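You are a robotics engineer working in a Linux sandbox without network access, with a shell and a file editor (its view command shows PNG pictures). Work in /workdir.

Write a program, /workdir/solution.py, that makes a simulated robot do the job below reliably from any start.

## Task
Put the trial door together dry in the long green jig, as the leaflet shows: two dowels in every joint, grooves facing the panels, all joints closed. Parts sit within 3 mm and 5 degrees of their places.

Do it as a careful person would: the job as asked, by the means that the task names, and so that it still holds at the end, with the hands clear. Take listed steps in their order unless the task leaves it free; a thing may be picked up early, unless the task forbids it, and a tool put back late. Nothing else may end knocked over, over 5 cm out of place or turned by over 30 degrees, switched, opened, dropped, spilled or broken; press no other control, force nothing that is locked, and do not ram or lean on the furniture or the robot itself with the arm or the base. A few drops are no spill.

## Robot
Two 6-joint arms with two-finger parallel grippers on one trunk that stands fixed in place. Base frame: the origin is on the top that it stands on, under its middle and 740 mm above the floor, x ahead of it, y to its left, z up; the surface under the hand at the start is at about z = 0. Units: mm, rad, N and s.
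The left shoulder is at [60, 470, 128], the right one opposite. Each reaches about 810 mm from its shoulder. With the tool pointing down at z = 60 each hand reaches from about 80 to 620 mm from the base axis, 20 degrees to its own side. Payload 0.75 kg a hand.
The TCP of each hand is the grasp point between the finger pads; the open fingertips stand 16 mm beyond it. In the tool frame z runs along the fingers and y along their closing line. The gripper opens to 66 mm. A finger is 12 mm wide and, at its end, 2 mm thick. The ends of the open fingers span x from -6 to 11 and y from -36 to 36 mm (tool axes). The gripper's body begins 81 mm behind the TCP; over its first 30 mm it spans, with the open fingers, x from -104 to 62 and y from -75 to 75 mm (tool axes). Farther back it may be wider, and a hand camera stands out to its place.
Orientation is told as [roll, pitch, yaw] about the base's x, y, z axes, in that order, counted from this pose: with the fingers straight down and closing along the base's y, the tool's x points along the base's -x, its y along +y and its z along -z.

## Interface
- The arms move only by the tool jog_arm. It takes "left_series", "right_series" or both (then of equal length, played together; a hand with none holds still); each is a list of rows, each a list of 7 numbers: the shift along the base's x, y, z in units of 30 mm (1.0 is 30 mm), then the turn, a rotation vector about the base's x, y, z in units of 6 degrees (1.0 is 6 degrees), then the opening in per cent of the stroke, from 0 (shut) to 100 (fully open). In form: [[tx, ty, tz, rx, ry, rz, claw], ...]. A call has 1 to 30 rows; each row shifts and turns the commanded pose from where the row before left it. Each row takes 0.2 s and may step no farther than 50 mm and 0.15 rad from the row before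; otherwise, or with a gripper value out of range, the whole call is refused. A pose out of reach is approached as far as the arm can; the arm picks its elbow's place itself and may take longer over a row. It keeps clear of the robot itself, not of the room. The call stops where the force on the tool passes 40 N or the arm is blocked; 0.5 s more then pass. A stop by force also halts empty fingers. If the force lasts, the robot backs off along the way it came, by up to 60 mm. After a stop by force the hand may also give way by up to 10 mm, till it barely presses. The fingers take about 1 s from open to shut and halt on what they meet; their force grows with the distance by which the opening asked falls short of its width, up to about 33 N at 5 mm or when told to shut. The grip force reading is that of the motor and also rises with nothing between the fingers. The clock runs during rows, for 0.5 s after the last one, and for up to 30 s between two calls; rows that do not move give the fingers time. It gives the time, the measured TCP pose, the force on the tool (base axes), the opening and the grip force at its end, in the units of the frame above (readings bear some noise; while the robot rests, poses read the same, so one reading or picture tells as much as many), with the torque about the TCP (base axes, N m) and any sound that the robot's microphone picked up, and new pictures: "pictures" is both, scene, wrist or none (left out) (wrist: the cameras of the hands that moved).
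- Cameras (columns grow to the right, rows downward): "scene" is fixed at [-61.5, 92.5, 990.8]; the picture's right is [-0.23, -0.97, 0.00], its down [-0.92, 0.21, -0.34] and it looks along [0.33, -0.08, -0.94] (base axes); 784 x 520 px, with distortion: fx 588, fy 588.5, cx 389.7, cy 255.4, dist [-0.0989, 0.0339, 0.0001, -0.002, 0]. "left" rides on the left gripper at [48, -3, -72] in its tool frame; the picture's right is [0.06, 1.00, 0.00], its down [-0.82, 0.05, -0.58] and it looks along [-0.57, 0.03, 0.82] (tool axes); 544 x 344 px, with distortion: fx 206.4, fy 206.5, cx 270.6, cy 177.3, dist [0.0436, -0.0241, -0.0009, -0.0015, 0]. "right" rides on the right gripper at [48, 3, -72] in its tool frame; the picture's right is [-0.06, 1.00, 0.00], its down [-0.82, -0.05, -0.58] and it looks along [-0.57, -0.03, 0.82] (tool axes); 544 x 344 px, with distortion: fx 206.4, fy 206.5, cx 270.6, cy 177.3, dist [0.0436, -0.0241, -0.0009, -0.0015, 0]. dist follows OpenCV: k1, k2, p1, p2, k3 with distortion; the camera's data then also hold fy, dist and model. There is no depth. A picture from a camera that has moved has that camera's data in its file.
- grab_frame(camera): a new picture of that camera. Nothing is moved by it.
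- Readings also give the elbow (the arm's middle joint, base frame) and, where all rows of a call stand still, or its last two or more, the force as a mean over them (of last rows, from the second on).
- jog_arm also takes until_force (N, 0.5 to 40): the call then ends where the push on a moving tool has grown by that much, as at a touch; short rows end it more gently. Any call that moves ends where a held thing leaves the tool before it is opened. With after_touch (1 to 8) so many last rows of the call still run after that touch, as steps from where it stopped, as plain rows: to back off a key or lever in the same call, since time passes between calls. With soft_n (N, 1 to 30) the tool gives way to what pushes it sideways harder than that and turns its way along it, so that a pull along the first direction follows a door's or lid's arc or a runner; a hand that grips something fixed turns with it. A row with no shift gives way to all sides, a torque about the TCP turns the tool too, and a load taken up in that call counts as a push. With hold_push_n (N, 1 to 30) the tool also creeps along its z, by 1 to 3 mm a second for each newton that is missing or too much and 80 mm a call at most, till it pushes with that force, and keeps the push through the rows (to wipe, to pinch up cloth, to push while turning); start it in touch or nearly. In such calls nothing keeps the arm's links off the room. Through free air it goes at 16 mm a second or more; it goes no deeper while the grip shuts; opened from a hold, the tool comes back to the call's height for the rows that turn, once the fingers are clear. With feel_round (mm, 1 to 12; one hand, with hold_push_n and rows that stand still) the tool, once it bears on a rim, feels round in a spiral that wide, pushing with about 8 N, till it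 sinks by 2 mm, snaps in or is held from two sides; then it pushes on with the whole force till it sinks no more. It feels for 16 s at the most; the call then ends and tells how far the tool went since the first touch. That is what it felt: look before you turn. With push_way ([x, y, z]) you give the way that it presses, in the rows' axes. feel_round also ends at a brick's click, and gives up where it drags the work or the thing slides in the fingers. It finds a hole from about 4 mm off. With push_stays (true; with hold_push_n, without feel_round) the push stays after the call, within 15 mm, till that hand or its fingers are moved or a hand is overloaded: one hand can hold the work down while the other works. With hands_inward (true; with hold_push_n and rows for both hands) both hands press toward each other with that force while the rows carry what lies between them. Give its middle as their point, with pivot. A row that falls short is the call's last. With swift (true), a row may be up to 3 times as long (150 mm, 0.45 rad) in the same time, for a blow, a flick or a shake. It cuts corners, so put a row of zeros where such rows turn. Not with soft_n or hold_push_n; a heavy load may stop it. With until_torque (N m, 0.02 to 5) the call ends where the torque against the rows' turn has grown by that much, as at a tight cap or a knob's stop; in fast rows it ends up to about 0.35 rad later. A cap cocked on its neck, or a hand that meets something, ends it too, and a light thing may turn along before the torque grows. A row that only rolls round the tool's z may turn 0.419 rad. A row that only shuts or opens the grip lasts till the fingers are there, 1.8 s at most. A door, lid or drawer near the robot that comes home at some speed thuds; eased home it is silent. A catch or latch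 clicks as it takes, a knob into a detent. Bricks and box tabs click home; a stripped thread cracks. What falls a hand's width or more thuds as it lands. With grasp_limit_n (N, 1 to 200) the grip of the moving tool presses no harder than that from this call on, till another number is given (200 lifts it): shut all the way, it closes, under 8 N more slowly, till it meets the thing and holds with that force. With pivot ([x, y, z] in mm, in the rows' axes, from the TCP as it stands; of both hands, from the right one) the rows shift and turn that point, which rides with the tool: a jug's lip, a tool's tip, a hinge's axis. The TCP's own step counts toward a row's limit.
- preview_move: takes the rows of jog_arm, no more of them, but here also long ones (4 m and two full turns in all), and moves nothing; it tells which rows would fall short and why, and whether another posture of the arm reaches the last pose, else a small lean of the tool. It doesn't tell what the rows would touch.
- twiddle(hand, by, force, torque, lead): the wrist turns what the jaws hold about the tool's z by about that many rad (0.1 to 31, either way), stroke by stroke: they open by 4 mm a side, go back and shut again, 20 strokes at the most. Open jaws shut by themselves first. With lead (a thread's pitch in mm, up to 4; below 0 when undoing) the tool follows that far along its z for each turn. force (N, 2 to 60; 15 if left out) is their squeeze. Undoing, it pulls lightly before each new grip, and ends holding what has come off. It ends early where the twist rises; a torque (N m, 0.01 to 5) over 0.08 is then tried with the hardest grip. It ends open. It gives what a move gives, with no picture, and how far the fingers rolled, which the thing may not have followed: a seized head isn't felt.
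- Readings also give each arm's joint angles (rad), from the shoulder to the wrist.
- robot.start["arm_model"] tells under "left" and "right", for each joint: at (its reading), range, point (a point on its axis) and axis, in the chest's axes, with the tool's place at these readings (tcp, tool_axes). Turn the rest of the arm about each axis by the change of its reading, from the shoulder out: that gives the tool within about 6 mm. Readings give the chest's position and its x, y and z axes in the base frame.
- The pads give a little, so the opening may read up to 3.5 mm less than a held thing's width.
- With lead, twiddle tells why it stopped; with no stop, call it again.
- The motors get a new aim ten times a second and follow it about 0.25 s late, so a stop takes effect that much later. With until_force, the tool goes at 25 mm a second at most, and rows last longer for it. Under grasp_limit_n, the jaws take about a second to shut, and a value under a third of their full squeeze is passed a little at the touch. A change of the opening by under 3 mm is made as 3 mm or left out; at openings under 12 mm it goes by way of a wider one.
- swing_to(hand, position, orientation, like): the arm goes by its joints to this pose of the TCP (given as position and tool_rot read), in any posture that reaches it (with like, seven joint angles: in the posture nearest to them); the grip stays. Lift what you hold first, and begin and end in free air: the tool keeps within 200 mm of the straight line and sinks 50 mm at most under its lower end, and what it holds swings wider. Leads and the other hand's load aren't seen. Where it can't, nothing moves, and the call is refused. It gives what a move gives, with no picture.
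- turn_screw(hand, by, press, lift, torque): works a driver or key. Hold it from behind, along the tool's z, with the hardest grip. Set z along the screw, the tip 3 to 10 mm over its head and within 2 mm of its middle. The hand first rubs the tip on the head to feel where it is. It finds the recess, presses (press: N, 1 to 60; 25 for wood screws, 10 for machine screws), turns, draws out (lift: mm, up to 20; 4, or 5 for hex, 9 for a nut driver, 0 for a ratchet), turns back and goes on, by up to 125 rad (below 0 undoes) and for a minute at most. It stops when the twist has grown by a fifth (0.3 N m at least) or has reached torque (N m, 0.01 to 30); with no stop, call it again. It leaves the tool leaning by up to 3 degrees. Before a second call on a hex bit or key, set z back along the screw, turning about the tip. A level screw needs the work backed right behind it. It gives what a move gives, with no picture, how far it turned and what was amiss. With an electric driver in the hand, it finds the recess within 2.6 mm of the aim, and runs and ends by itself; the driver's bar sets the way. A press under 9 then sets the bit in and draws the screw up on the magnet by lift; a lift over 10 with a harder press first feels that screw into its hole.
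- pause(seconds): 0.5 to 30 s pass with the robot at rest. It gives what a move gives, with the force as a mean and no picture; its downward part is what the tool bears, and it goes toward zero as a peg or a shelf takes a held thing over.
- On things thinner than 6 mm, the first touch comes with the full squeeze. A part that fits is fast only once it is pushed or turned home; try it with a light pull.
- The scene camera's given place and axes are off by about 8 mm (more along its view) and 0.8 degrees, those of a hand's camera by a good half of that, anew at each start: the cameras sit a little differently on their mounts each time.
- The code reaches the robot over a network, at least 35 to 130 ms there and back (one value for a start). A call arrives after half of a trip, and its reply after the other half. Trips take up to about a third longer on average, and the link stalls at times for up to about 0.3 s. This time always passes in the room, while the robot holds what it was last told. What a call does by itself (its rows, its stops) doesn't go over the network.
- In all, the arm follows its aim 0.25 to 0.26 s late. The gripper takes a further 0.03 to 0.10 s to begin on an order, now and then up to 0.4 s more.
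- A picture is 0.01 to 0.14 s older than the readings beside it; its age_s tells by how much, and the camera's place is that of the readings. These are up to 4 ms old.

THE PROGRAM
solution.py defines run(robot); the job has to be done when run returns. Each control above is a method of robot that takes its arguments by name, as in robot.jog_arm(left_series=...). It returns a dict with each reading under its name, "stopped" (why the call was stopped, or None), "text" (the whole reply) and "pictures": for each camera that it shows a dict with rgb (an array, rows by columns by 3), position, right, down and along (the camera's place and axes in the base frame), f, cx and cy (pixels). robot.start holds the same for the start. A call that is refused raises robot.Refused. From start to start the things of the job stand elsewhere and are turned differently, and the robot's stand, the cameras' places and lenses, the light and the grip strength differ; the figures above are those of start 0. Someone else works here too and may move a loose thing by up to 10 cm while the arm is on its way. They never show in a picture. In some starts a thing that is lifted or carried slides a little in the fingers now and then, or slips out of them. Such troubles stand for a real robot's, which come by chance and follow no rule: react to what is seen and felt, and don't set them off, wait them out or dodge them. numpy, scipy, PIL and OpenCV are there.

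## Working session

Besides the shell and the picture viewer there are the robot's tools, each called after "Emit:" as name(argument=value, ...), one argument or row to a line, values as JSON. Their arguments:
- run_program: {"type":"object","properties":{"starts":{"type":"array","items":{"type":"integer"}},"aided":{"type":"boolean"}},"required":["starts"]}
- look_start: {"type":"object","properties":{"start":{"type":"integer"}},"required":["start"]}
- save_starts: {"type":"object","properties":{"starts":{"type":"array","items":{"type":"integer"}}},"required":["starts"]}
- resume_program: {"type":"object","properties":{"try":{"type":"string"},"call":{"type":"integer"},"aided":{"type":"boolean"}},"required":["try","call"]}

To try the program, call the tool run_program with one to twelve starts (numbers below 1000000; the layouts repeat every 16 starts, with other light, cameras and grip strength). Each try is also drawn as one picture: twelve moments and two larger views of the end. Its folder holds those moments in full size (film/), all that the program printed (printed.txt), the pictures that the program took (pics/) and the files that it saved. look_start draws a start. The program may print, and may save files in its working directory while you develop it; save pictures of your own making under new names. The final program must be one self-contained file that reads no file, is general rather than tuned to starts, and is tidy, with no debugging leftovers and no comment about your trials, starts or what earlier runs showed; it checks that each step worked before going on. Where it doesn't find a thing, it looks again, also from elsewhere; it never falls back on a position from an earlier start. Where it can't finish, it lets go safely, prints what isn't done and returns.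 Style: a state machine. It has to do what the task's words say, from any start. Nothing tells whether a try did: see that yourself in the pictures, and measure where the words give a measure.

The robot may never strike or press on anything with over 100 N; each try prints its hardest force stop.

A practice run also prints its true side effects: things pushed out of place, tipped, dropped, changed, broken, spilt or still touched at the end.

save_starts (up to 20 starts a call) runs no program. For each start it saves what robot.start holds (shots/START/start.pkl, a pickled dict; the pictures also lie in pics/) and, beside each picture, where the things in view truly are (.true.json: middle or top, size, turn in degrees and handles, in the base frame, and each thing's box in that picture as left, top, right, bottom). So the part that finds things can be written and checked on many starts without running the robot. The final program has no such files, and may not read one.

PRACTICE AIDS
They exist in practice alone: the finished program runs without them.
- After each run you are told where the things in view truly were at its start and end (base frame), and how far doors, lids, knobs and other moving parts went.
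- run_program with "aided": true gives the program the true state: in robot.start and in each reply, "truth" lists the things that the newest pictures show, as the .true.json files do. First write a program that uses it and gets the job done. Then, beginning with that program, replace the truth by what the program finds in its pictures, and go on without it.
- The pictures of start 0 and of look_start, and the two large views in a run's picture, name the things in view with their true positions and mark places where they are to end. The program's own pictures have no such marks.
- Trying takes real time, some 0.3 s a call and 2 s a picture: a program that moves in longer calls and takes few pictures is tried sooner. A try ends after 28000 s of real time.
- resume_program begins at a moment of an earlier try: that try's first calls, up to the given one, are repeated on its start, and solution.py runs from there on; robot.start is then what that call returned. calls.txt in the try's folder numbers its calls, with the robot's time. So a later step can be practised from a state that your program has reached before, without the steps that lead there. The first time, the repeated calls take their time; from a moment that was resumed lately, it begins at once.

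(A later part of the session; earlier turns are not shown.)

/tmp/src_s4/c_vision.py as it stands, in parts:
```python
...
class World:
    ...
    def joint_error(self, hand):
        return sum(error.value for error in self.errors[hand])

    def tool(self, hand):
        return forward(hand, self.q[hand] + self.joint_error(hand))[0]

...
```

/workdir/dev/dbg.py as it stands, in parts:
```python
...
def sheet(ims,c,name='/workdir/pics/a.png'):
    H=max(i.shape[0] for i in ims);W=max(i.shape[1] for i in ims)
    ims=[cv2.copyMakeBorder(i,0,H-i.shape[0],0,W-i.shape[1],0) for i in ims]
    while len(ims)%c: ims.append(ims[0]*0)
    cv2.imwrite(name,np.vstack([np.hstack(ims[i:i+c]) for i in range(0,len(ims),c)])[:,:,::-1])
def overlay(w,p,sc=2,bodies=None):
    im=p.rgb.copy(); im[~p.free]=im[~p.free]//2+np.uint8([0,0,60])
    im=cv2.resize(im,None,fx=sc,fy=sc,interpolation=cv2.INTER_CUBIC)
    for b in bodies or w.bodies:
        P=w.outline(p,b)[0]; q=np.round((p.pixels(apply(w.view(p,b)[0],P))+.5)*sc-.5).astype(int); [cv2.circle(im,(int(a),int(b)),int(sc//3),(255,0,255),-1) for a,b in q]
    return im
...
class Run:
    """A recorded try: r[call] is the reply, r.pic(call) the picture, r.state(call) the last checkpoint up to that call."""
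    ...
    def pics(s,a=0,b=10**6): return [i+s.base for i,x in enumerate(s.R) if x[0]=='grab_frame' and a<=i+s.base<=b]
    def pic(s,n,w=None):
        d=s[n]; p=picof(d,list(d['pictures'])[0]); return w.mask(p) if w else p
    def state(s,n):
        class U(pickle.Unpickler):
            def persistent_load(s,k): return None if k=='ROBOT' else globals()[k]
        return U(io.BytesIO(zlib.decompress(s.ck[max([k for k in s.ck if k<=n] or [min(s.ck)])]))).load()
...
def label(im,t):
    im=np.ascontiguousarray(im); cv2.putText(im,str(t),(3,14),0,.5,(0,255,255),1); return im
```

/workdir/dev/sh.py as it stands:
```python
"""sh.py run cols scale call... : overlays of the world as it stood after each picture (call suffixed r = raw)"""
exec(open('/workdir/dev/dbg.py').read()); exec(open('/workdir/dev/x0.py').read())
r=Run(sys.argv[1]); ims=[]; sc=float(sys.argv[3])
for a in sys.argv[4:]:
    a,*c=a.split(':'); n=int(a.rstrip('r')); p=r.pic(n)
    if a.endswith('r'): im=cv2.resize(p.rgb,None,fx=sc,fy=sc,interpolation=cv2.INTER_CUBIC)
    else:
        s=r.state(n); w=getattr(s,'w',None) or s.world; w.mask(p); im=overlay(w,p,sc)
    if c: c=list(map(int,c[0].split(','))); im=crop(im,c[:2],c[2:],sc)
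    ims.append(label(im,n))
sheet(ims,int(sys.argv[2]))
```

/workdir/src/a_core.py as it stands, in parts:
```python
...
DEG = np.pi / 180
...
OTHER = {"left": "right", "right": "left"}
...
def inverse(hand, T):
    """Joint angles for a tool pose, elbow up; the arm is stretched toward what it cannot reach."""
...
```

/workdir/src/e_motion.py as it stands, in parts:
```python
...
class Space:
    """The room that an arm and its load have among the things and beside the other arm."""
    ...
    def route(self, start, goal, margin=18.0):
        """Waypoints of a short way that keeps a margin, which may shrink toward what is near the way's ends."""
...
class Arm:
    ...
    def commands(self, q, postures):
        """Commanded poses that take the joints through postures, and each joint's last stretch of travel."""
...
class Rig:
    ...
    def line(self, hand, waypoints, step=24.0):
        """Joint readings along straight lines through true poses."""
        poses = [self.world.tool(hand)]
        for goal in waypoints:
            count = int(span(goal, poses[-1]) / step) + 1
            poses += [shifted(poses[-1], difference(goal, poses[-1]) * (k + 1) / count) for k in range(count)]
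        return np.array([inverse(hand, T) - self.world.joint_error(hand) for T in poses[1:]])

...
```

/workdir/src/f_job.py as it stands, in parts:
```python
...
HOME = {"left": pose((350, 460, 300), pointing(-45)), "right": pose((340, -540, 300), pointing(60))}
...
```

```bash
cd /workdir
grep -h EXP runs/027*/log.txt | cut -c1-260; grep -h TROUBLE runs/027*/log.txt | cut -c1-100 | sort | uniq -c | sort -rn | head -30
```

```text
[92] EXP S (-0.3 0.7 12.8|4) (-0.2 0.5 12.6|11) =>[-0.1 0.1 13.2 r 0.0 1.1 s0.7] (-0.1 -0.4 11.6|9) (-1.2 0.0 3.9|2) =>[0.1 -0.0 1.1 r -0.1 0.6 s0.8]
[155] EXP W (-0.3 0.1 13.1|1) (-0.2 -0.2 12.6|10) =>[-0.2 0.1 13.3 r 0.8 0.2 s0.8] (-1.2 -0.9 10.3|13) (0.9 0.2 9.7|16) (-0.3 -0.8 5.7|17) =>[-0.3 -0.2 11.7 r 0.7 0.1 s0.8]
[210] EXP R (-1.2 1.3 12.5|-1) (-0.7 1.2 12.3|8) (-0.8 2.3 9.6|-1) (-1.0 1.8 8.4|6) =>[-0.1 1.0 9.4 r -0.0 1.1 s0.8] T (-0.4 2.5 7.6|7) (0.3 0.0 7.5|13) (0.1 2.1 -0.5|16) =>[-0.1 0.8 2.2 r -0.2 -0.2 s0.8]
[266] EXP T (-0.3 0.6 12.4|1) (-0.1 0.4 12.5|11) =>[-0.2 1.0 12.2 r 1.6 0.5 s0.9] (1.7 -2.2 11.2|14) (-0.0 0.6 11.1|16) (-0.4 0.6 -0.2|20) =>[0.1 -0.4 4.6 r -0.2 0.7 s0.7]
[126] EXP S (-0.3 0.4 12.3|3) (-0.3 0.2 12.1|12) =>[-0.0 0.9 2.8 r -0.4 0.3 s0.6] (0.1 0.9 1.7|11) (0.3 0.8 1.1|12) =>[-0.2 0.0 13.5 r 0.4 0.8 s0.7] T (0.6 0.5 12.2|15) (0.4 0.4 12.2|15) (-0.2 -0.5 12.0|18) (-0.0 -0.9 8.2|19) (-0.5 1.0 8.1|20) (-0.1 -0.5 8.0|2
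[177] EXP W (-0.5 -0.3 12.3|2) (-0.7 -0.1 11.4|10) =>[-0.2 0.1 12.9 r -0.1 -0.1 s0.8] (-0.8 -1.0 8.3|9) (-1.0 1.1 2.8|10) (-0.6 1.6 -0.5|15) =>[-0.0 0.3 0.7 r -0.6 -0.2 s0.8]
[236] EXP R (-1.4 0.5 13.7|0) (-1.0 1.1 11.7|7) (-1.2 1.9 9.4|7) (-1.4 1.7 7.8|4) =>[-0.3 1.9 11.6 r 1.7 1.2 s0.9] T (0.4 0.2 10.1|9) (0.8 1.0 9.2|14) (0.8 0.6 9.0|18) (0.1 1.8 8.9|20) (0.3 0.4 8.7|20) (0.9 1.9 8.7|20) =>[-0.3 1.6 10.3 r 0.6 1.7 s0.9]
[290] EXP T (-0.5 -0.4 12.6|2) (-0.6 -0.4 12.0|10) =>[-0.2 0.0 17.5 r 1.4 -0.4 s0.8] (-0.8 -0.5 12.0|7) (-1.5 -1.5 8.1|14) (-0.6 0.9 2.3|15) (0.1 -1.0 -0.7|20) =>[-0.5 0.2 18.1 r 0.3 0.6 s0.6]
[341] EXP F (-0.8 0.3 11.9|2) (-0.6 -0.1 9.9|8) =>[0.3 -0.5 12.0 r 0.5 0.6 s0.7] (3.7 -1.1 2.8|2) (2.7 2.0 -0.7|3) =>[-0.2 1.0 -0.9 r -0.1 -0.1 s0.8]
[391] EXP T (-0.8 -0.7 13.0|2) (-0.4 -0.6 11.3|9) =>[-0.6 -0.1 11.1 r 0.9 0.6 s0.7] (-0.4 -1.1 8.6|10) (-0.6 -0.6 8.0|16) (0.2 -0.0 7.2|18) (0.3 -1.0 0.8|16) =>[-0.5 0.2 0.8 r 0.4 -0.5 s0.7]
[93] EXP R (-0.2 0.6 12.6|2) (-0.3 0.6 12.4|8) (-1.6 2.3 6.6|-0) (-1.8 3.7 0.1|-2) =>[0.3 1.4 1.0 r -0.8 0.7 s0.9]
[149] EXP T (-0.3 0.1 12.8|3) (-0.3 0.1 12.3|10) =>[0.3 0.7 2.3 r -0.3 0.8 s0.6] (4.1 0.2 7.6|16) (2.6 2.5 3.0|14) (0.6 1.3 0.4|20) =>[0.2 1.1 -3.3 r -0.5 0.2 s0.7]
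[197] EXP F (-0.3 0.4 12.5|5) (-0.1 0.2 12.4|11) =>[-0.2 0.3 13.6 r -0.8 0.8 s0.8] (4.8 0.1 5.3|6) (0.0 -1.4 1.7|2) =>[0.3 0.7 0.2 r -0.3 1.4 s0.4]
[262] EXP T (-0.5 0.4 12.3|4) (-0.6 0.2 11.3|11) =>[0.1 0.4 3.0 r -0.2 0.3 s0.5] (1.2 -1.1 8.2|14) (-1.3 1.3 1.0|14) =>[-0.6 -0.4 17.5 r 0.7 0.2 s0.6]
[136] EXP W (-0.2 0.7 12.9|0) (-0.1 0.9 12.4|9) =>[0.1 0.6 3.0 r -0.2 -0.2 s0.6] (3.3 1.2 9.1|15) (1.5 1.6 8.9|21) (-1.6 1.1 0.9|14) =>[-0.2 -0.4 1.5 r 0.2 -0.0 s0.8]
[167] EXP R (-0.3 1.3 11.9|3) (-0.3 1.3 11.9|12) (-0.2 1.5 7.6|6) (0.2 -0.7 5.8|9) =>[0.2 0.6 0.8 r -0.4 0.6 s0.8]
[208] EXP T (-0.5 -0.0 12.7|3) (-0.1 -0.1 10.6|15) =>[-0.2 0.3 11.3 r 0.6 1.2 s0.9] (2.1 0.1 7.6|11) (-0.2 0.8 2.2|11) =>[0.2 -0.2 3.2 r 0.2 1.3 s0.9]
[282] EXP F (-0.2 0.1 11.8|3) (-0.2 -0.1 11.7|10) =>[-0.2 0.5 12.4 r 0.4 0.8 s0.9] (5.2 -3.6 5.0|-2) (2.0 -2.1 2.9|0) (0.2 1.7 2.3|-2) =>[0.5 -2.3 3.4 r 1.4 1.5 s0.6]
[125] EXP S (-0.2 -0.3 12.4|2) (-0.2 -0.4 12.2|10) =>[-0.1 -0.4 13.2 r 0.5 0.8 s0.7] (0.0 -0.7 12.6|12) (0.0 -1.5 11.5|12) =>[-0.1 -0.5 12.7 r 0.8 1.0 s0.8] T (0.3 -0.6 12.4|11) (1.2 -1.8 12.4|15) (1.0 -0.9 12.1|17) (0.7 -0.7 10.9|20) (1.1 -0.9 11.0|20) (1.0 -
[180] EXP W (-0.3 -0.5 12.5|4) (-0.4 -0.5 11.4|10) =>[-0.3 0.1 12.3 r 0.3 0.4 s0.7] (-0.3 0.1 9.1|8) (0.1 0.7 4.5|10) (-0.9 1.6 0.1|14) =>[-0.1 0.4 0.9 r -0.6 -0.6 s0.7]
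[245] EXP R (0.3 0.7 12.8|2) (0.1 0.7 11.6|8) (-0.1 1.6 9.3|4) (-0.4 1.8 8.1|7) =>[0.0 -1.4 11.3 r -0.3 0.6 s0.6] T (0.5 0.1 9.5|8) (1.4 0.0 9.7|15) (0.4 -0.2 9.4|18) (1.2 -0.5 9.3|22) (1.1 -0.5 9.3|21) (1.4 -0.4 9.4|22) =>[-0.1 1.0 10.8 r -0.7 1.8 s0.6]
[274] EXP T (-0.8 0.9 13.3|2) (-0.9 0.9 11.7|8) =>[0.1 1.0 0.7 r -0.4 0.4 s0.5]
[103] EXP W (0.2 0.1 13.6|2) (-0.1 0.4 11.9|8) =>[-0.0 0.7 3.9 r -0.3 0.3 s0.6] (4.0 1.5 3.0|9) (-0.9 0.0 0.1|18) =>[0.1 0.3 0.8 r -0.4 0.2 s0.8]
[132] EXP R (-0.1 0.5 12.4|4) (-0.1 0.5 12.5|12) (-0.7 0.8 9.1|3) (-0.6 -1.0 8.5|4) =>[-0.1 0.1 0.9 r -0.1 0.1 s0.8]
[208] EXP T (-0.6 0.2 12.6|1) (-0.1 0.1 12.2|11) =>[-0.2 0.2 13.6 r 0.4 1.1 s0.7] (0.8 -0.3 12.2|13) (1.1 -0.7 11.7|15) (0.4 -1.5 8.9|18) (1.2 -1.5 8.7|24) (2.0 -0.1 3.0|25) (1.4 0.2 2.5|30) =>[0.0 0.4 1.2 r -0.2 0.5 s0.5]
[259] EXP F (-0.4 0.5 12.1|2) (0.2 0.1 11.8|17) =>[0.3 -1.3 13.4 r 0.1 0.3 s0.6] (0.9 -4.2 7.6|6) (3.5 -1.7 4.1|-0) (1.4 -2.1 3.3|4) =>[-0.6 -2.0 12.5 r 2.0 0.3 s0.6]
[117] EXP T (-0.2 0.1 12.6|3) (-0.2 0.1 12.4|10) =>[-0.0 0.4 13.0 r 0.9 0.8 s0.9] (-0.2 -0.6 12.3|9) (0.7 -0.9 12.1|14) (1.5 0.2 12.0|18) (-0.2 -1.1 8.3|18) (0.7 -0.4 7.3|20) (0.7 -0.5 7.3|21) =>[0.1 0.3 11.4 r 0.6 0.5 s0.8]
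[153] EXP S (0.0 0.6 12.1|2) (-0.5 0.4 11.9|10) =>[0.1 -0.3 13.7 r -0.7 -0.2 s0.6] (0.5 -1.2 12.1|9) (-1.1 1.6 3.6|2) =>[-0.0 1.6 0.7 r -1.1 -0.5 s0.8]
[195] EXP W (-0.8 -0.5 12.5|2) (-0.5 -0.6 12.3|8) =>[-0.2 -0.1 11.8 r 0.9 0.7 s0.9] (-1.7 -0.0 3.1|7) (-0.7 1.0 0.0|14) =>[0.2 -1.0 0.3 r 0.6 0.8 s0.9]
[240] EXP R (0.4 -1.1 12.0|1) (0.3 -1.1 11.7|9) (-0.8 -1.9 8.2|4) (-1.0 -0.1 -1.0|1) =>[-0.2 -0.2 6.9 r 0.3 0.2 s0.8] T (-0.6 0.8 -0.8|11) =>[-0.1 -0.3 2.6 r -0.0 0.3 s0.9]
[306] EXP T (0.7 -0.7 13.0|2) (0.5 -0.9 11.9|10) =>[-0.1 -0.9 13.3 r -0.3 0.2 s0.8] (0.5 -0.7 12.7|11) (0.0 -1.0 12.6|15) (-1.3 -1.8 10.8|15) (1.1 -1.5 9.9|23) (1.0 -0.7 10.1|24) (2.1 -1.9 9.8|22) =>[0.1 -1.1 10.8 r -1.1 0.9 s0.8]
[126] EXP T (0.4 -0.0 12.8|3) (0.4 -0.0 12.8|12) =>[0.0 0.3 3.2 r -0.1 0.3 s0.6] (0.6 -1.3 12.5|17) (1.1 0.5 12.4|18) (1.1 1.2 11.5|20) (1.4 1.4 8.4|22) (-0.3 1.8 3.1|21) (-0.1 1.0 0.7|23) =>[0.2 -2.1 1.1 r 0.2 -0.2 s0.7]
[168] EXP F (-0.6 0.8 12.4|4) (-0.5 0.8 12.4|13) =>[-0.1 0.9 13.7 r 1.2 0.4 s0.8] (14.3 2.0 -37.7|1) =>[-0.1 0.0 7.0 r 0.0 0.0 s0.0]
[239] EXP T (-0.4 1.2 12.3|-1) (-0.2 1.2 12.2|10) =>[-0.3 1.0 12.3 r 0.6 0.5 s0.9] (0.2 0.6 12.6|12) (1.0 1.5 10.7|16) (1.0 1.1 10.0|16) (0.6 0.7 9.8|20) (0.7 0.4 9.8|22) (0.8 0.9 9.8|21) =>[0.0 1.2 9.6 r 1.3 1.8 s0.8]
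[108] EXP W (-0.9 0.5 12.3|3) (-0.5 0.7 12.1|10) =>[0.1 0.0 13.6 r -0.4 0.3 s0.7] (-0.2 -0.3 9.6|12) (1.1 0.1 3.6|10) (-1.3 -0.3 -0.3|17) =>[0.2 -0.4 0.8 r 0.1 0.6 s0.7]
[167] EXP R (-0.4 0.6 11.8|2) (-0.7 0.8 9.6|8) (0.6 1.0 8.0|10) (0.7 1.0 6.2|10) =>[-0.1 0.0 12.7 r 0.1 0.1 s0.6] T (-0.5 0.6 7.8|4) (-0.1 -0.6 5.0|13) (-1.6 1.3 0.0|14) =>[0.1 0.0 0.6 r 0.1 0.8 s0.8]
[229] EXP T (0.6 0.2 13.4|3) (0.2 0.4 10.9|8) =>[-0.1 0.6 12.4 r -0.1 0.7 s0.8] (-0.8 -0.6 10.9|9) (0.6 1.7 8.0|12) (0.3 1.7 7.3|17) (0.8 -0.1 6.9|21) (0.5 0.2 6.7|21) (-1.2 1.0 -1.0|19) =>[-0.1 0.4 11.1 r 0.5 0.1 s0.7]
[273] EXP F (-0.5 0.7 11.8|0) (-0.3 0.7 11.8|8) =>[-0.4 0.5 13.0 r 0.5 1.0 s0.7] (2.8 -3.2 -0.1|3) =>[-0.2 -0.7 10.5 r 0.9 0.4 s0.7]
[323] EXP T (-0.8 -0.6 12.4|2) (-0.0 -0.5 11.3|10) =>[0.3 -0.4 12.5 r -0.8 0.7 s0.7] (1.5 -0.7 11.6|11) (0.2 0.5 8.9|15) (1.2 0.6 8.9|18) (-2.2 -1.2 -0.2|17) =>[0.1 0.8 -1.5 r 0.3 0.9 s0.6]
[102] EXP W (-0.2 0.3 12.1|2) (-0.0 0.3 11.9|12) =>[-0.1 0.4 13.0 r 0.8 0.3 s0.9] (-0.4 -0.9 12.5|12) (-0.6 -0.7 11.6|16) (-1.1 -0.2 8.7|18) =>[0.0 0.3 9.3 r 1.1 0.6 s0.8]
[163] EXP R (-0.0 0.5 12.2|1) (-0.4 0.6 10.8|7) (0.2 1.0 8.3|7) (0.5 0.4 6.4|9) =>[-0.1 0.7 9.6 r -0.6 0.5 s0.7] T (0.2 1.1 9.2|13) (1.1 0.5 9.1|15) (0.4 1.2 9.0|19) (-0.4 -0.0 8.3|20) (1.0 0.5 8.1|21) (-0.8 0.6 2.3|16) =>[-0.1 0.2 2.9 r 0.2 0.1 s0.7]
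[223] EXP T (-0.8 0.7 13.1|1) (-0.2 0.8 12.2|9) =>[-0.0 0.7 12.7 r 0.4 0.9 s0.9] (0.0 0.3 12.6|11) (1.1 0.1 12.4|14) (0.2 1.1 12.5|18) (0.9 0.6 9.3|21) (0.4 0.9 9.3|22) (0.4 0.3 9.5|20) =>[-0.1 0.6 10.1 r 0.9 1.2 s0.9]
[93] EXP F (0.0 0.5 12.7|4) (-0.1 0.3 12.7|10) =>[0.1 -0.2 13.3 r -0.8 0.3 s0.7] (3.6 -2.2 0.2|2) =>[0.0 0.4 0.9 r -0.5 0.1 s0.8]
[143] EXP T (-0.5 0.4 12.9|3) (-0.3 0.2 12.7|10) =>[-0.2 -0.1 13.6 r 0.7 0.8 s0.7] (-0.0 -0.7 12.8|12) (-0.0 -0.2 10.0|12) (0.2 -0.1 4.6|13) (-0.7 0.5 0.3|17) =>[-0.1 0.5 0.9 r -0.2 -0.4 s0.9]
[211] EXP S (-0.3 0.2 12.5|1) (-0.5 0.1 12.5|9) =>[0.0 0.3 5.0 r -0.1 0.7 s0.8] (-0.1 0.0 4.8|13) (-0.2 -0.5 4.5|12) =>[-0.3 0.4 14.5 r 1.8 1.5 s0.8] T (0.7 -1.2 12.5|12) (0.5 -0.2 12.6|15) (1.2 -0.4 12.2|18) (1.6 0.8 7.8|18) (1.2 -0.5 7.8|22) (1.2 -0.4 8.0|22
[244] EXP W (-0.5 0.4 12.9|0) (-0.3 0.2 12.7|9) =>[-0.0 0.8 1.4 r -0.4 0.3 s0.5]
[103] EXP T (-0.3 0.4 13.0|3) (-0.3 0.3 13.0|9) =>[-0.1 0.3 2.9 r -0.1 0.2 s0.5] (2.6 -0.5 9.2|14) (-1.0 1.1 3.7|15) (-0.2 0.7 0.3|18) =>[0.5 -2.1 1.3 r 0.4 0.4 s0.5]
[160] EXP F (0.0 0.2 12.8|3) (0.0 0.3 12.8|12) =>[-0.2 0.4 13.1 r 1.8 0.6 s0.7] (5.6 3.4 8.5|4) (1.1 -1.3 4.6|4) (0.7 -4.0 0.9|4) =>[0.1 0.4 1.6 r -0.2 -0.2 s0.8]
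[234] EXP T (-0.3 -0.5 12.5|4) (-0.0 -0.0 8.1|8) =>[-0.1 0.5 8.4 r -0.4 0.1 s0.8] (0.9 1.6 7.8|13) (0.4 1.1 -0.2|12) =>[0.2 0.2 3.0 r -0.5 0.3 s0.8]
[320] EXP S (0.3 -0.0 13.3|1) (0.2 -0.2 12.3|10) =>[-0.5 -0.4 13.2 r 1.0 0.5 s0.8] (-0.3 -1.5 10.7|10) (0.2 -2.3 9.3|12) =>[-0.3 -0.9 12.8 r 1.9 1.0 s0.7] T (0.8 -2.0 11.8|13) (0.6 -1.9 11.7|15) (0.6 -1.4 11.4|21) (-0.3 -2.6 7.9|20) (-0.1 -0.5 7.8|21) (1.9 -1.
      2 [396] TROUBLE search the part cannot be found
      2 [353] TROUBLE search the part cannot be found
      2 [324] TROUBLE reach the part is not where it was
      1 [476] TROUBLE search the part cannot be found
      1 [454] TROUBLE search the part cannot be found
      1 [446] TROUBLE search the part cannot be found
      1 [440] TROUBLE reach a move was cut short
      1 [426] TROUBLE search the part cannot be found
      1 [425] TROUBLE search the part cannot be found
      1 [424] TROUBLE reach a move was cut short
      1 [419] TROUBLE choose there is no way to grip the part
      1 [416] TROUBLE search the part cannot be found
      1 [409] TROUBLE search the part cannot be found
      1 [402] TROUBLE search the part cannot be found
      1 [394] TROUBLE choose there is no way to grip the part
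      1 [389] TROUBLE search the part cannot be found
      1 [386] TROUBLE search the part cannot be found
      1 [383] TROUBLE search the part cannot be found
      1 [381] TROUBLE search the part cannot be found
      1 [380] TROUBLE search the part cannot be found
      1 [374] TROUBLE search the part cannot be found
      1 [367] TROUBLE search the part cannot be found
      1 [366] TROUBLE search the part cannot be found
      1 [359] TROUBLE choose there is no way to grip the part
      1 [356] TROUBLE search the part cannot be found
      1 [352] TROUBLE search the part cannot be found
      1 [349] TROUBLE choose there is no way to grip the part
      1 [346] TROUBLE choose there is no way to grip the part
      1 [338] TROUBLE search the part cannot be found
      1 [336] TROUBLE search the part cannot be found
```

```bash
cd /workdir && dev/lr 027_start0 255 275 | grep -v lead; tail -22 runs/027_start4/log.txt | cut -c1-200; python3 dev/sh.py 027_start0 2 1.5 269 269r
```

```text
[262] RELAX REFUSED
[265] look right 0.96/225 0.67/54 0.95/252 0.57/49
[266] look left 0.94/332 0.98/102 0.90/236 0.93/28
[266] EXP T (-0.3 0.6 12.4|1) (-0.1 0.4 12.5|11) =>[-0.2 1.0 12.2 r 1.6 0.5 s0.9] (1.7 -2.2 11.2|14) (-0.0 0.6 11.1|16) (-0.4 0.6 -0.2|20) =>[0.1 -0.4 4.6 r -0.2 0.7 s0.7
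[266] ## choose dowel under the muntin t=447
[266] grip right 11 0 0 9.0 93
[266] ## reach dowel under the right stile t=447
[269] look right 0.98/298 0.89/225 0.46/28
[269] TROUBLE reach the part is not where it was
[269] ## recover dowel under the right stile t=461
[270] ## search dowel under the right stile t=462
  File "solution.py", line 980, in go
    self.free_move({hand: self.line(hand, waypoints, step)})
    ~~~~~~~~~~~~~~^^^^^^^^^^^^^^^^^^^^^^^^^^^^^^^^^^^^^^^^^^
  File "solution.py", line 967, in free_move
    for hand, travel in self.follow(paths).items():
                        ~~~~~~~~~~~^^^^^^^
  File "solution.py", line 960, in follow
    if self.play({hand: aims for hand, (aims, _) in plans.items()}):
       ~~~~~~~~~^^^^^^^^^^^^^^^^^^^^^^^^^^^^^^^^^^^^^^^^^^^^^^^^^^^
  File "solution.py", line 935, in play
    self.take(self.robot.jog_arm(**series, **options))
              ~~~~~~~~~~~~~~~~~~^^^^^^^^^^^^^^^^^^^^^
  File "solution.py", line 1554, in f
    r=getattr(s._r,n)(**k); _REC.append((n,k,r))
           ~~~~~~~~~~~~^^
Refused: row 22 steps farther than a row can; nothing moved

[240] real 425.5297031402588Traceback (most recent call last):
  File "/workdir/dev/sh.py", line 8, in <module>
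    s=r.state(n); w=getattr(s,'w',None) or s.world; w.mask(p); im=overlay(w,p,sc)
  File "<string>", line 43, in state
  File "<string>", line 42, in persistent_load
KeyError: 'J'
```

```bash
cd /workdir && sed -i "s/return None if k=='ROBOT' else globals()\[k\]/return None if k=='ROBOT' else globals().get(k,Job)/" dev/dbg.py && python3 dev/sh.py 027_start0 2 4 269:272,190,100,80 269r:272,190,100,80; grep -n 'Traceback' -A40 runs/027_start4/log.txt | grep 'line.*in ' ; grep -h "reach the part is not" -B1 runs/027*/log.txt | grep look
```

```text
316-  File "solution.py", line 1582, in run
319-  File "solution.py", line 1643, in run
322-  File "solution.py", line 1091, in run
325-  File "solution.py", line 1365, in reach
328-  File "solution.py", line 1136, in make_way
331-  File "solution.py", line 984, in travel
334-  File "solution.py", line 980, in go
337-  File "solution.py", line 967, in free_move
340-  File "solution.py", line 960, in follow
343-  File "solution.py", line 935, in play
346-  File "solution.py", line 1554, in f
```

View /workdir/pics/a.png

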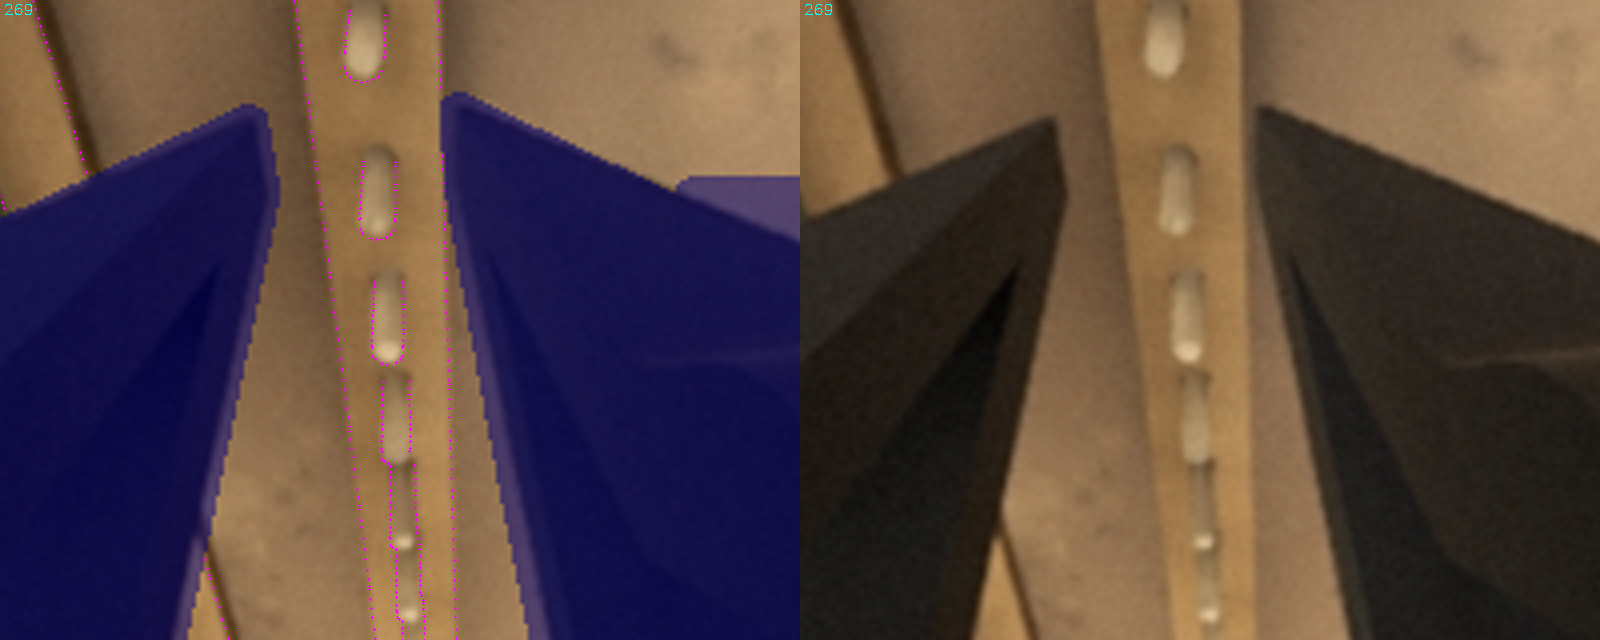

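```bash
cd /workdir && for r in runs/027*; do echo $r $(grep -h '^\[  5\. 118' $r/log.txt | cut -c17- | tr -s ' ') $(grep -m2 -h 'find \[  5' $r/log.txt | sed 's/array//g; s/.*188.\]//' | tr -s ' '); done | cut -c1-330
cat > /tmp/t.py <<'E'
exec(open('/workdir/dev/dbg.py').read())
def log(*a): pass
for name,n in (('027_start4',240),('027_start6',224)):
    r=Run(name); j=r.state(n); w=j.world; h=OTHER[j.hand]
    way=Space(j.rig,h).route(w.tool(h),HOME[h]); L=j.rig.line(h,way); print(h,len(way)); print(np.round(L/DEG).astype(int)[::2].T)
E
python3 /tmp/t.py
```

```text
runs/027_start0 [ 29. -317. 5.] [-0.02 1.19 89.88] [ 29.3 -374.7 4.2] [-0.05 -0.47 90.29] [(([ 312., -398.]), -154), (([ 360., -311.]), 290), (([ 354., -353.]), -7), (([ 360., -380.]), 43)] [(([ 312., -392.]), -130), (([ 354., -353.]), 18), (([ 360., -380.]), 123), (([ 366., -398.]), -195)]
runs/027_start1 [ 31.3 -317.9 5.9] [-0.1 1.14 89.9 ] [ 30.8 -369.5 6.4] [-0.43 -1.58 88.76] [(([ 348., -266.]), 413), (([ 342., -311.]), 37), (([ 300., -353.]), -68), (([ 345., -329.]), 43)] [(([ 342., -311.]), 52), (([ 300., -350.]), -89), (([ 348., -338.]), -5), (([ 321., -329.]), -65)]
runs/027_start10 [ 30.6 -319.2 6.3] [-0.06 1.67 89.94] [ 29.8 -377.2 5.8] [-0.17 0.69 89.43] [(([ 342., -317.]), 241), (([ 339., -350.]), 343), (([ 342., -377.]), 55), (([ 300., -398.]), -120)] [(([ 342., -377.]), 77), (([ 330., -350.]), 69), (([ 297., -395.]), -93), (([ 330., -395.]), 114)]
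runs/027_start11 [ 29.8 -316.3 4.8] [-0.24 1.26 90.01] [ 32.1 -384.1 10.1] [ -0.27 0.44 100.72] [(([ 345., -263.]), 219), (([ 297., -350.]), -109), (([ 342., -308.]), 4), (([ 345., -326.]), 34)] [(([ 297., -347.]), -127), (([ 342., -308.]), 32), (([ 351., -338.]), 48), (([ 318., -326.]), -66)]
runs/027_start14 [ 30.1 -317.8 4.2] [-0.15 1.42 89.78] [ 28.9 -373.6 6.6] [-0.3 0.39 89.75] [(([ 312., -353.]), -61), (([ 357., -260.]), 260), (([ 354., -305.]), 20), (([ 357., -329.]), 35)] [(([ 312., -350.]), -98), (([ 351., -305.]), 60), (([ 360., -329.]), 64), (([ 330., -422.]), -95)]
runs/027_start2 [ 30.5 -317.3 5.8] [-0.13 1.1 89.87] [ 30.1 -317.3 6.7] [-0.05 1.15 89.68] [(([ 339., -323.]), 416), (([ 336., -359.]), 77), (([ 339., -383.]), 51), (([ 297., -407.]), -145)] [(([ 333., -359.]), 58), (([ 339., -383.]), 150), (([ 342., -401.]), 3), (([ 348., -329.]), 301)]
runs/027_start3 [ 30.1 -317.4 5.9] [-0.13 1.08 89.97] [ 29.5 -371.7 8.6] [-0.25 -1.05 88.78] [(([ 348., -314.]), 384), (([ 348., -362.]), 118), (([ 306., -407.]), -126), (([ 354., -386.]), -12)] [(([ 348., -365.]), 103), (([ 354., -386.]), 52), (([ 300., -380.]), -147), (([ 333., -320.]), 58)]
runs/027_start4 [ 29.7 -316.3 4.7] [-0.21 1.12 89.81] [ 26.9 -315.2 4.3] [ 0.57 0.81 90.05] [(([ 354., -317.]), 327), (([ 306., -404.]), -102), (([ 351., -359.]), 47), (([ 357., -392.]), -1)] [(([ 306., -401.]), -112), (([ 357., -392.]), 54), (([ 354., -365.]), 47), (([ 345., -323.]), 224)]
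runs/027_start5 [ 30.2 -318. 3.8] [-0.22 1.22 90.02] [ 32.7 -382.3 5.1] [-0.41 -0.01 89.26] [(([ 354., -263.]), 312), (([ 348., -302.]), 36), (([ 354., -329.]), 65), (([ 309., -353.]), -51)] [(([ 345., -302.]), 56), (([ 306., -344.]), -118), (([ 357., -329.]), 73), (([ 357., -347.]), 182)]
runs/027_start6 [ 29.5 -315.9 5.4] [-0.17 1.14 89.95] [ 29.4 -369.4 7. ] [-0.29 -0.82 88.37] [(([ 300., -359.]), -123), (([ 345., -320.]), 61), (([ 345., -266.]), 280), (([ 351., -344.]), -19)] [(([ 300., -353.]), -139), (([ 345., -320.]), 64), (([ 348., -344.]), 54), (([ 336., -275.]), 25)]
runs/027_start8 [ 30. -318.3 6.3] [-0.32 1.18 89.98] [ 32.2 -383.8 7.3] [ -0.28 0.08 100.97] [(([ 354., -266.]), 392), (([ 306., -350.]), -45), (([ 351., -311.]), 22), (([ 354., -329.]), 31)] [(([ 306., -344.]), -85), (([ 351., -311.]), 28), (([ 360., -338.]), 43), (([ 330., -329.]), -69)]
runs/027_start9 [ 29.4 -316.3 4.1] [-0.05 1.09 89.86] [ 30.3 -316.5 4.3] [-0.29 1.16 89.91] [(([ 354., -320.]), 354), (([ 351., -362.]), 37), (([ 306., -401.]), -75), (([ 354., -380.]), 32)] [(([ 306., -395.]), -142), (([ 351., -362.]), 57), (([ 360., -395.]), 15), (([ 375., -323.]), 234)]
right 52
[[ 80  80  80  80  78  77  74  70  66  61  57  52  48  43  39  34  29  24  20  15  10   5   0  -4  -9 -14]
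 [  8   7   7   5   3   1  -2  -4  -5  -5  -6  -7  -8  -8  -9  -9 -10 -10 -11 -11 -11 -12 -12 -13 -13 -13]
 [125 124 123 122 120 117 115 113 111 109 107 106 104 102 101  99  98  97  96  95  94  93  92  91  90  89]
 [-90 -84 -78 -72 -66 -61 -56 -52 -50 -47 -45 -42 -40 -37 -34 -32 -29 -26 -23 -20 -16 -13 -10  -7  -4  -1]
 [ 41  49  57  64  71  78  83  88  89  90  91  92  93  94  95  95  96  97  97  98  98  98  99  99 100 100]
 [116 108 100  94  88  83  77  71  62  53  44  36  27  18  10   1  -7 -15 -23 -31 -38 -46 -54 -61 -69 -77]]
right 50
[[  78   78   78   75   72   69   66   63   60   56   53   48   44   39   34   29   25   20   15   10    6    1   -4   -9  -13]
 [   6    5    5    4    3    2    1    0   -1   -2   -3   -4   -5   -6   -6   -7   -8   -9   -9  -10  -11  -11  -12  -13  -14]
 [ 124  124  123  121  118  116  114  111  109  106  103  101  100   99   98   98   97   96   95   94   93   92   91   90   89]
 [-100  -94  -87  -83  -78  -74  -69  -65  -60  -56  -53  -49  -45  -42  -38  -35  -31  -28  -24  -21  -17  -14  -10   -7   -3]
 [  30   38   46   50   54   58   62   67   70   73   76   78   80   81   83   84   86   87   89   90   92   93   95   96   98]
 [ 117  109  101   92   84   75   66   58   49   41   32   24   17    9    2   -6  -13  -21  -28  -36  -44  -51  -59  -66  -74]]
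```

```bash
cd /workdir && cat > /tmp/t.py <<'E'
exec(open('/workdir/dev/dbg.py').read())
def log(*a): pass
for name,n in (('027_start4',240),('027_start6',224)):
    r=Run(name); j=r.state(n); w=j.world; h=OTHER[j.hand]
    way=Space(j.rig,h).route(w.tool(h),HOME[h]); L=j.rig.line(h,way); a=j.rig.arms[h]
    rows=np.array(a.rows(a.commands(w.q[h],L)[0])); print(np.round(norm(rows[:,:3],axis=1)*30), np.round(norm(rows[:,3:6],axis=1)*6*DEG,2))
r=Run('027_start11'); print(r.pics(0,40))
j=r.state(40); w=j.world
sheet([label(overlay(w,r.pic(n,w),1),n) for n in r.pics(0,30) if 'left' not in r[n]['pictures'] and 'scene' not in r[n]['pictures']][:4]+[r.pic(r.pics()[0]).rgb[100:444,240:]],3)
E
python3 /tmp/t.py
```

```text
[24. 11. 13. 13. 14. 14. 20. 18. 17. 17. 16. 16. 16. 15. 15. 11. 11. 11. 11. 11. 10. 10. 10. 10. 10. 10. 10. 10.  9.  9.  9.  9.  9.  9.  8.  8.  8.  8.  8.  8.  8.  8.  8.  8.  8.  8.  8.  8.  8.
  8.  8. 26.  0.] [0.03 0.07 0.08 0.08 0.08 0.08 0.07 0.07 0.07 0.07 0.07 0.06 0.06 0.06 0.06 0.05 0.05 0.05 0.05 0.05 0.05 0.05 0.05 0.05 0.05 0.05 0.05 0.05 0.05 0.04 0.04 0.04 0.04 0.04 0.04 0.04 0.04 0.04 0.04
 0.04 0.04 0.04 0.04 0.04 0.04 0.04 0.04 0.04 0.04 0.04 0.04 0.15 0.  ]
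[29. 11. 13. 13. 13. 21. 19. 19. 18. 18. 17. 17. 16. 16. 15. 14. 15. 15. 14. 14. 13. 13. 14. 14. 14. 13. 13. 13. 12. 12. 12. 11. 11. 11. 10. 10. 10. 10.  9.  9.  9.  9.  9.  9.  8.  8.  8.  8.  8.
 27.  0.] [0.08 0.07 0.08 0.08 0.08 0.06 0.06 0.06 0.06 0.06 0.06 0.06 0.06 0.06 0.06 0.06 0.05 0.05 0.05 0.05 0.05 0.05 0.05 0.05 0.05 0.05 0.04 0.04 0.04 0.04 0.04 0.04 0.04 0.04 0.04 0.04 0.04 0.04 0.04
 0.04 0.04 0.04 0.04 0.04 0.04 0.04 0.04 0.04 0.04 0.15 0.  ]
[4, 5, 6, 8, 9, 11, 12, 14, 15, 17, 18, 20, 21, 23, 24, 26, 27, 29, 31, 34, 36, 38, 40]
```

View /workdir/pics/a.png

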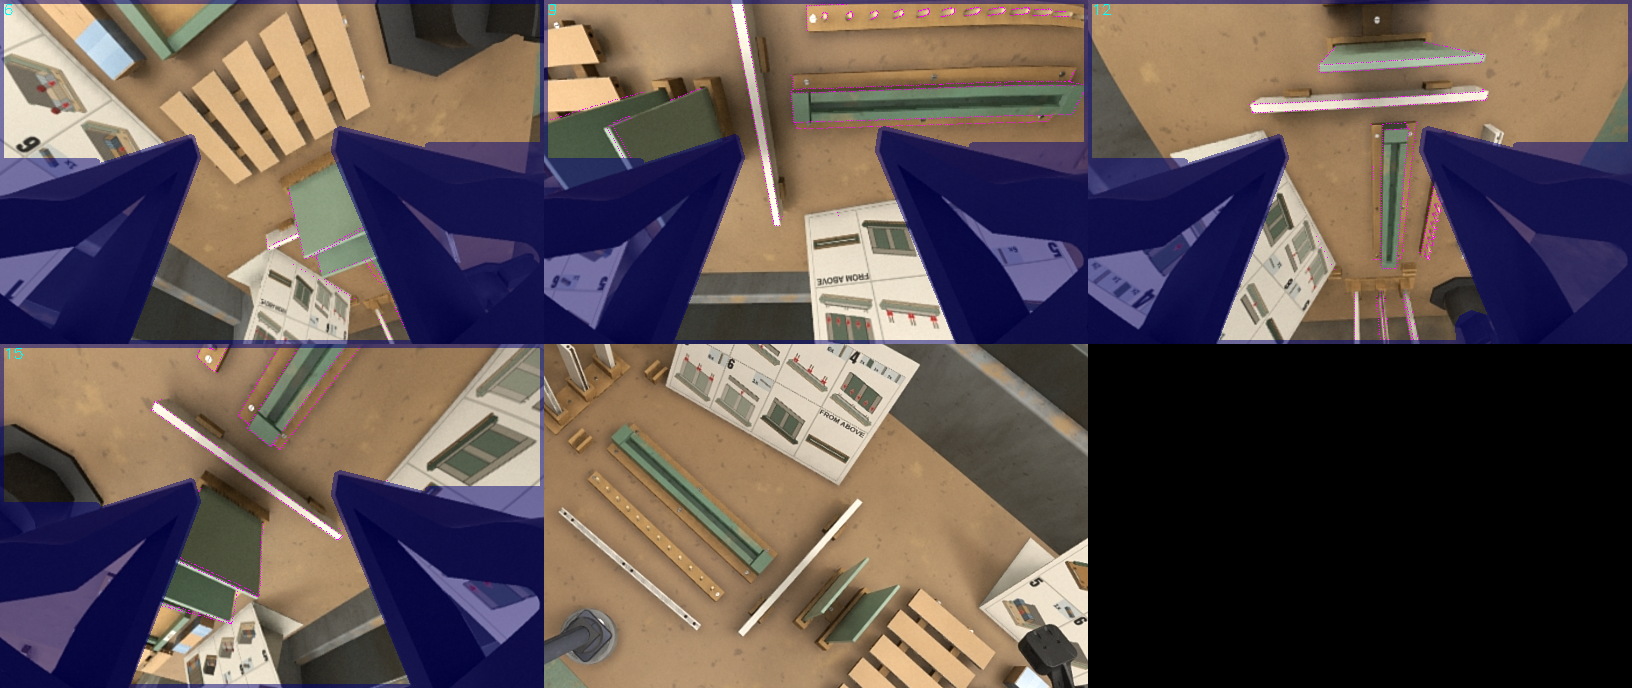

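```bash
cd /workdir && cat > /tmp/t.py <<'E'
exec(open('/workdir/dev/dbg.py').read())
def log(*a): pass
for name,n in (('027_start4',240),):
    r=Run(name); j=r.state(n); w=j.world; h=OTHER[j.hand]
    way=Space(j.rig,h).route(w.tool(h),HOME[h]); L=j.rig.line(h,way); print(L[-4:]/DEG, [inverse(h,T)/DEG for T in way[-3:]], w.joint_error(h)/DEG)
E
python3 /tmp/t.py
```

```text
[[ -9.32 -12.93  89.99  -4.11  99.75 -69.18]
 [-11.73 -13.11  89.51  -2.56  99.97 -73.04]
 [-14.14 -13.3   89.02  -1.01 100.18 -76.91]
 [-14.24 -11.49  89.25   0.99 103.89 -77.73]] [array([-11.53, -13.7 ,  89.67,  -3.55,  98.74, -69.35]), array([-13.94, -13.89,  89.19,  -2.  ,  98.96, -73.21]), array([-14.04, -12.07,  89.41,   0.  , 102.67, -74.04])] [ 0.2  -0.59  0.16 -0.99 -1.22  3.69]
```

```bash
cd /workdir && cp -r src /tmp/src_s5 && grep -H "TROUBLE" runs/027*/log.txt | awk -F'[][]' '$2<200' | cut -c1-120; dev/lr 027_start11 30 50 | grep -v 'lead\|look' | cut -c1-200 | tail -15; dev/lr 027_start1 40 100 | grep -v 'lead\| look' | cut -c1-130 | head -70
```

```text
runs/027_start11/log.txt:[31] TROUBLE choose there is no way to grip the part
[ 12. 42. 180.05] [ 23. 325.8 0.1] [ -0.25 0.32 165.17]
[ 5. 118. 188.] [ 29.8 -316.3 4.8] [-0.24 1.26 90.01]
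[ 5. 118. 188.] [ 32.1 -384.1 10.1] [ -0.27 0.44 100.72]
[31] ## choose None t=58
[31] TROUBLE choose there is no way to grip the part
[31] ## recover bottom rail t=58
[32] ## search bottom rail t=61
[45] find [ 12. 346. 42.] [(array([138., 37.]), 200), (array([501., 94.]), -61), (array([ 150., -152.]), -150), (array([ 618., -500.]), -49)]
[45] ## choose bottom rail t=88
[45] grip left 13 0 0 4.4 73
[45] ## reach bottom rail t=88
[47] ## grasp bottom rail t=97
[48] grasp off [-0.2 -2.43 0.06]
[49] grasp off [-0.18 -1.3 0.7 ]
[50] grasp off [ 0.15 -0.33 -1.25]
[40] held 55 [-0.07 -0.62 0.17 -0.08 -0.19 -0.14]
[40] ## carry bottom rail t=72
[44] watch right 180 45 72 12
[48] held [ 0.49 -0.68 0.09 -0.09 -0.79 -0.06]
[48] ## poise bottom rail t=100
[49] nudge [-0.63 0.09 -0.38 0.14 -0.06 0.05]
[51] align [-0.3 -0.06 -0. 0.17 -0.14 0.06]
[51] ## lower0 bottom rail t=102
[52] lower 0 [ 0.21 0.48 16.95 0.68 -0.01 0.02] [0.6 1.9 1.6]
[52] ## push bottom rail t=104
[53] bear 6 {} [ 1.26 -1.11 6.71] [] 108.5
[54] pushed [-0.14 -0.09 -0.33 0.42 -0.08 -0.03]
[54] ## release bottom rail t=109
[56] ## check bottom rail t=112
[58] RESULT bottom rail [-0.28 -0.41 0.26 -0.06 -0.35 0. ] 0.73
[58] ## choose bottom rail t=112
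[58] grip left 11 0 0 9.0 103
[58] ## reach dowel under the left stile t=112
[60] ## grasp dowel under the left stile t=117
[61] grasp off [ 0.79 -0.06 0.15]
[62] width 4.6 28.1
[65] held 55 [ 0.05 -0.52 -0.05 -0.88 -0.04 -0. ]
[65] ## carry dowel under the left stile t=124
[67] watch right 180 45 72 12
[70] held [-0.02 -0.29 0.1 -1.08 0.05 -0. ]
[70] ## poise dowel under the left stile t=131
[71] nudge [-0.05 0.35 -0. 0.64 0.98 0.1 ]
[73] align [0.04 0.32 0.39 0.44 1.09 0.13]
[73] ## lower dowel under the left stile t=132
[81] grasp off [-1.31 -0.89 -1.18]
[82] grasp off [ 0.17 0.19 -0.42]
[83] width 4.6 27.6
```

```bash
cd /workdir && for r in runs/027*; do echo $r $(grep -h '^\[ 12\. ' $r/log.txt | sed 's/\[[^]]*\]//' | awk -F'[][]' '{split($2,a," "); split($4,b," "); printf "(%d %d %d|%d) ",a[1],a[2],a[3],b[3]}') $(grep -h '^\[[0-9]*\] bores' $r/log.txt | cut -c5- | tr -d ' '); done; grep -h 'find \[ 12\. *42' runs/027_start11/log.txt | sed 's/array//g'
cat > /tmp/t.py <<'E'
exec(open('/workdir/dev/dbg.py').read())
r=Run('027_start11')
j=r.state(31); w=j.world
sheet([label(overlay(w,r.pic(n,w),1)[:344,:544],n) for n in (4,5,11,14,29,31)],3)
E
python3 /tmp/t.py
```

```text
runs/027_start0 (46 -248 6|89) (45 247 6|90) (95 334 7|0) (19 333 7|179) (-55 334 6|-179) bores[0.960.48]ends[[0.36,1.0],[0.53,0.31],[0.59,0.96]]
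runs/027_start1 (46 -249 5|89) (83 99 1|179) (96 335 5|0) (17 335 8|-12) bores[0.980.23]ends[[0.39,1.0],[0.99,0.44]]
runs/027_start10 (46 -248 7|90) (145 -3 4|11) (96 334 6|0) (-55 335 6|179) bores[0.990.4]ends[[0.38,1.0],[0.59,0.99]]
runs/027_start11 (46 -248 6|89) (180 42 -16|11) (95 335 6|0) (-55 335 6|-179) (23 325 0|165) bores[0.990.96]ends[[0.31,1.0],[0.55,0.99],[0.39,1.0]]
runs/027_start14 (130 -18 2|14) (45 -248 6|89) (-55 334 6|-179) (19 333 6|179) (96 334 6|0) bores[0.380.99]ends[[0.53,0.98],[0.49,0.3],[0.33,1.0]]
runs/027_start2 (148 26 2|6) (46 -249 5|89) (96 334 6|0) (-55 335 6|-179) (20 334 6|179) bores[0.320.97]ends[[0.33,1.0],[0.52,1.0],[0.51,0.35]]
runs/027_start3 (84 85 3|9) (46 -248 5|90) (96 335 6|0) (-55 335 6|-179) (20 335 6|179) bores[0.260.99]ends[[0.36,1.0],[0.55,0.99],[0.26,0.49]]
runs/027_start4 (46 -247 5|89) (-3 216 9|84) (95 333 7|0) (19 333 7|179) (-55 334 7|-179) bores[0.970.5]ends[[0.33,1.0],[0.51,0.32],[0.57,0.95]]
runs/027_start5 (137 -35 3|174) (46 -249 5|89) (96 334 6|0) (-55 335 6|179) (20 334 6|179) bores[0.440.99]ends[[0.3400000035762787,1.0],[0.5600000023841858,0.9900000095367432],[0.5600000023841858,0.2800000011920929]]
runs/027_start6 (46 -248 5|89) (-187 149 2|161) (-55 334 6|-179) (96 334 6|0) (19 334 6|179) bores[0.990.36]ends[[0.52,0.99],[0.32,1.0],[0.44,0.36]]
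runs/027_start8 (98 119 0|24) (46 -249 6|90) (96 335 5|0) (-55 335 6|179) (20 334 6|179) bores[0.20.98]ends[[0.33000001311302185,1.0],[0.550000011920929,0.9900000095367432],[0.25,0.41999998688697815]]
runs/027_start9 (46 -249 5|89) (46 247 7|90) (96 334 6|0) (-55 335 6|-179) (20 334 6|179) bores[0.990.32]ends[[0.37,1.0],[0.54,0.99],[0.52,0.29]]
[27] find [ 12.    42.   180.05] [(([267., 388.]), 442), (([417., 382.]), 551), (([336., 382.]), 237), (([ 102., -455.]), -28), (([  30., -422.]), 4), (([  66., -431.]), -60)]
```

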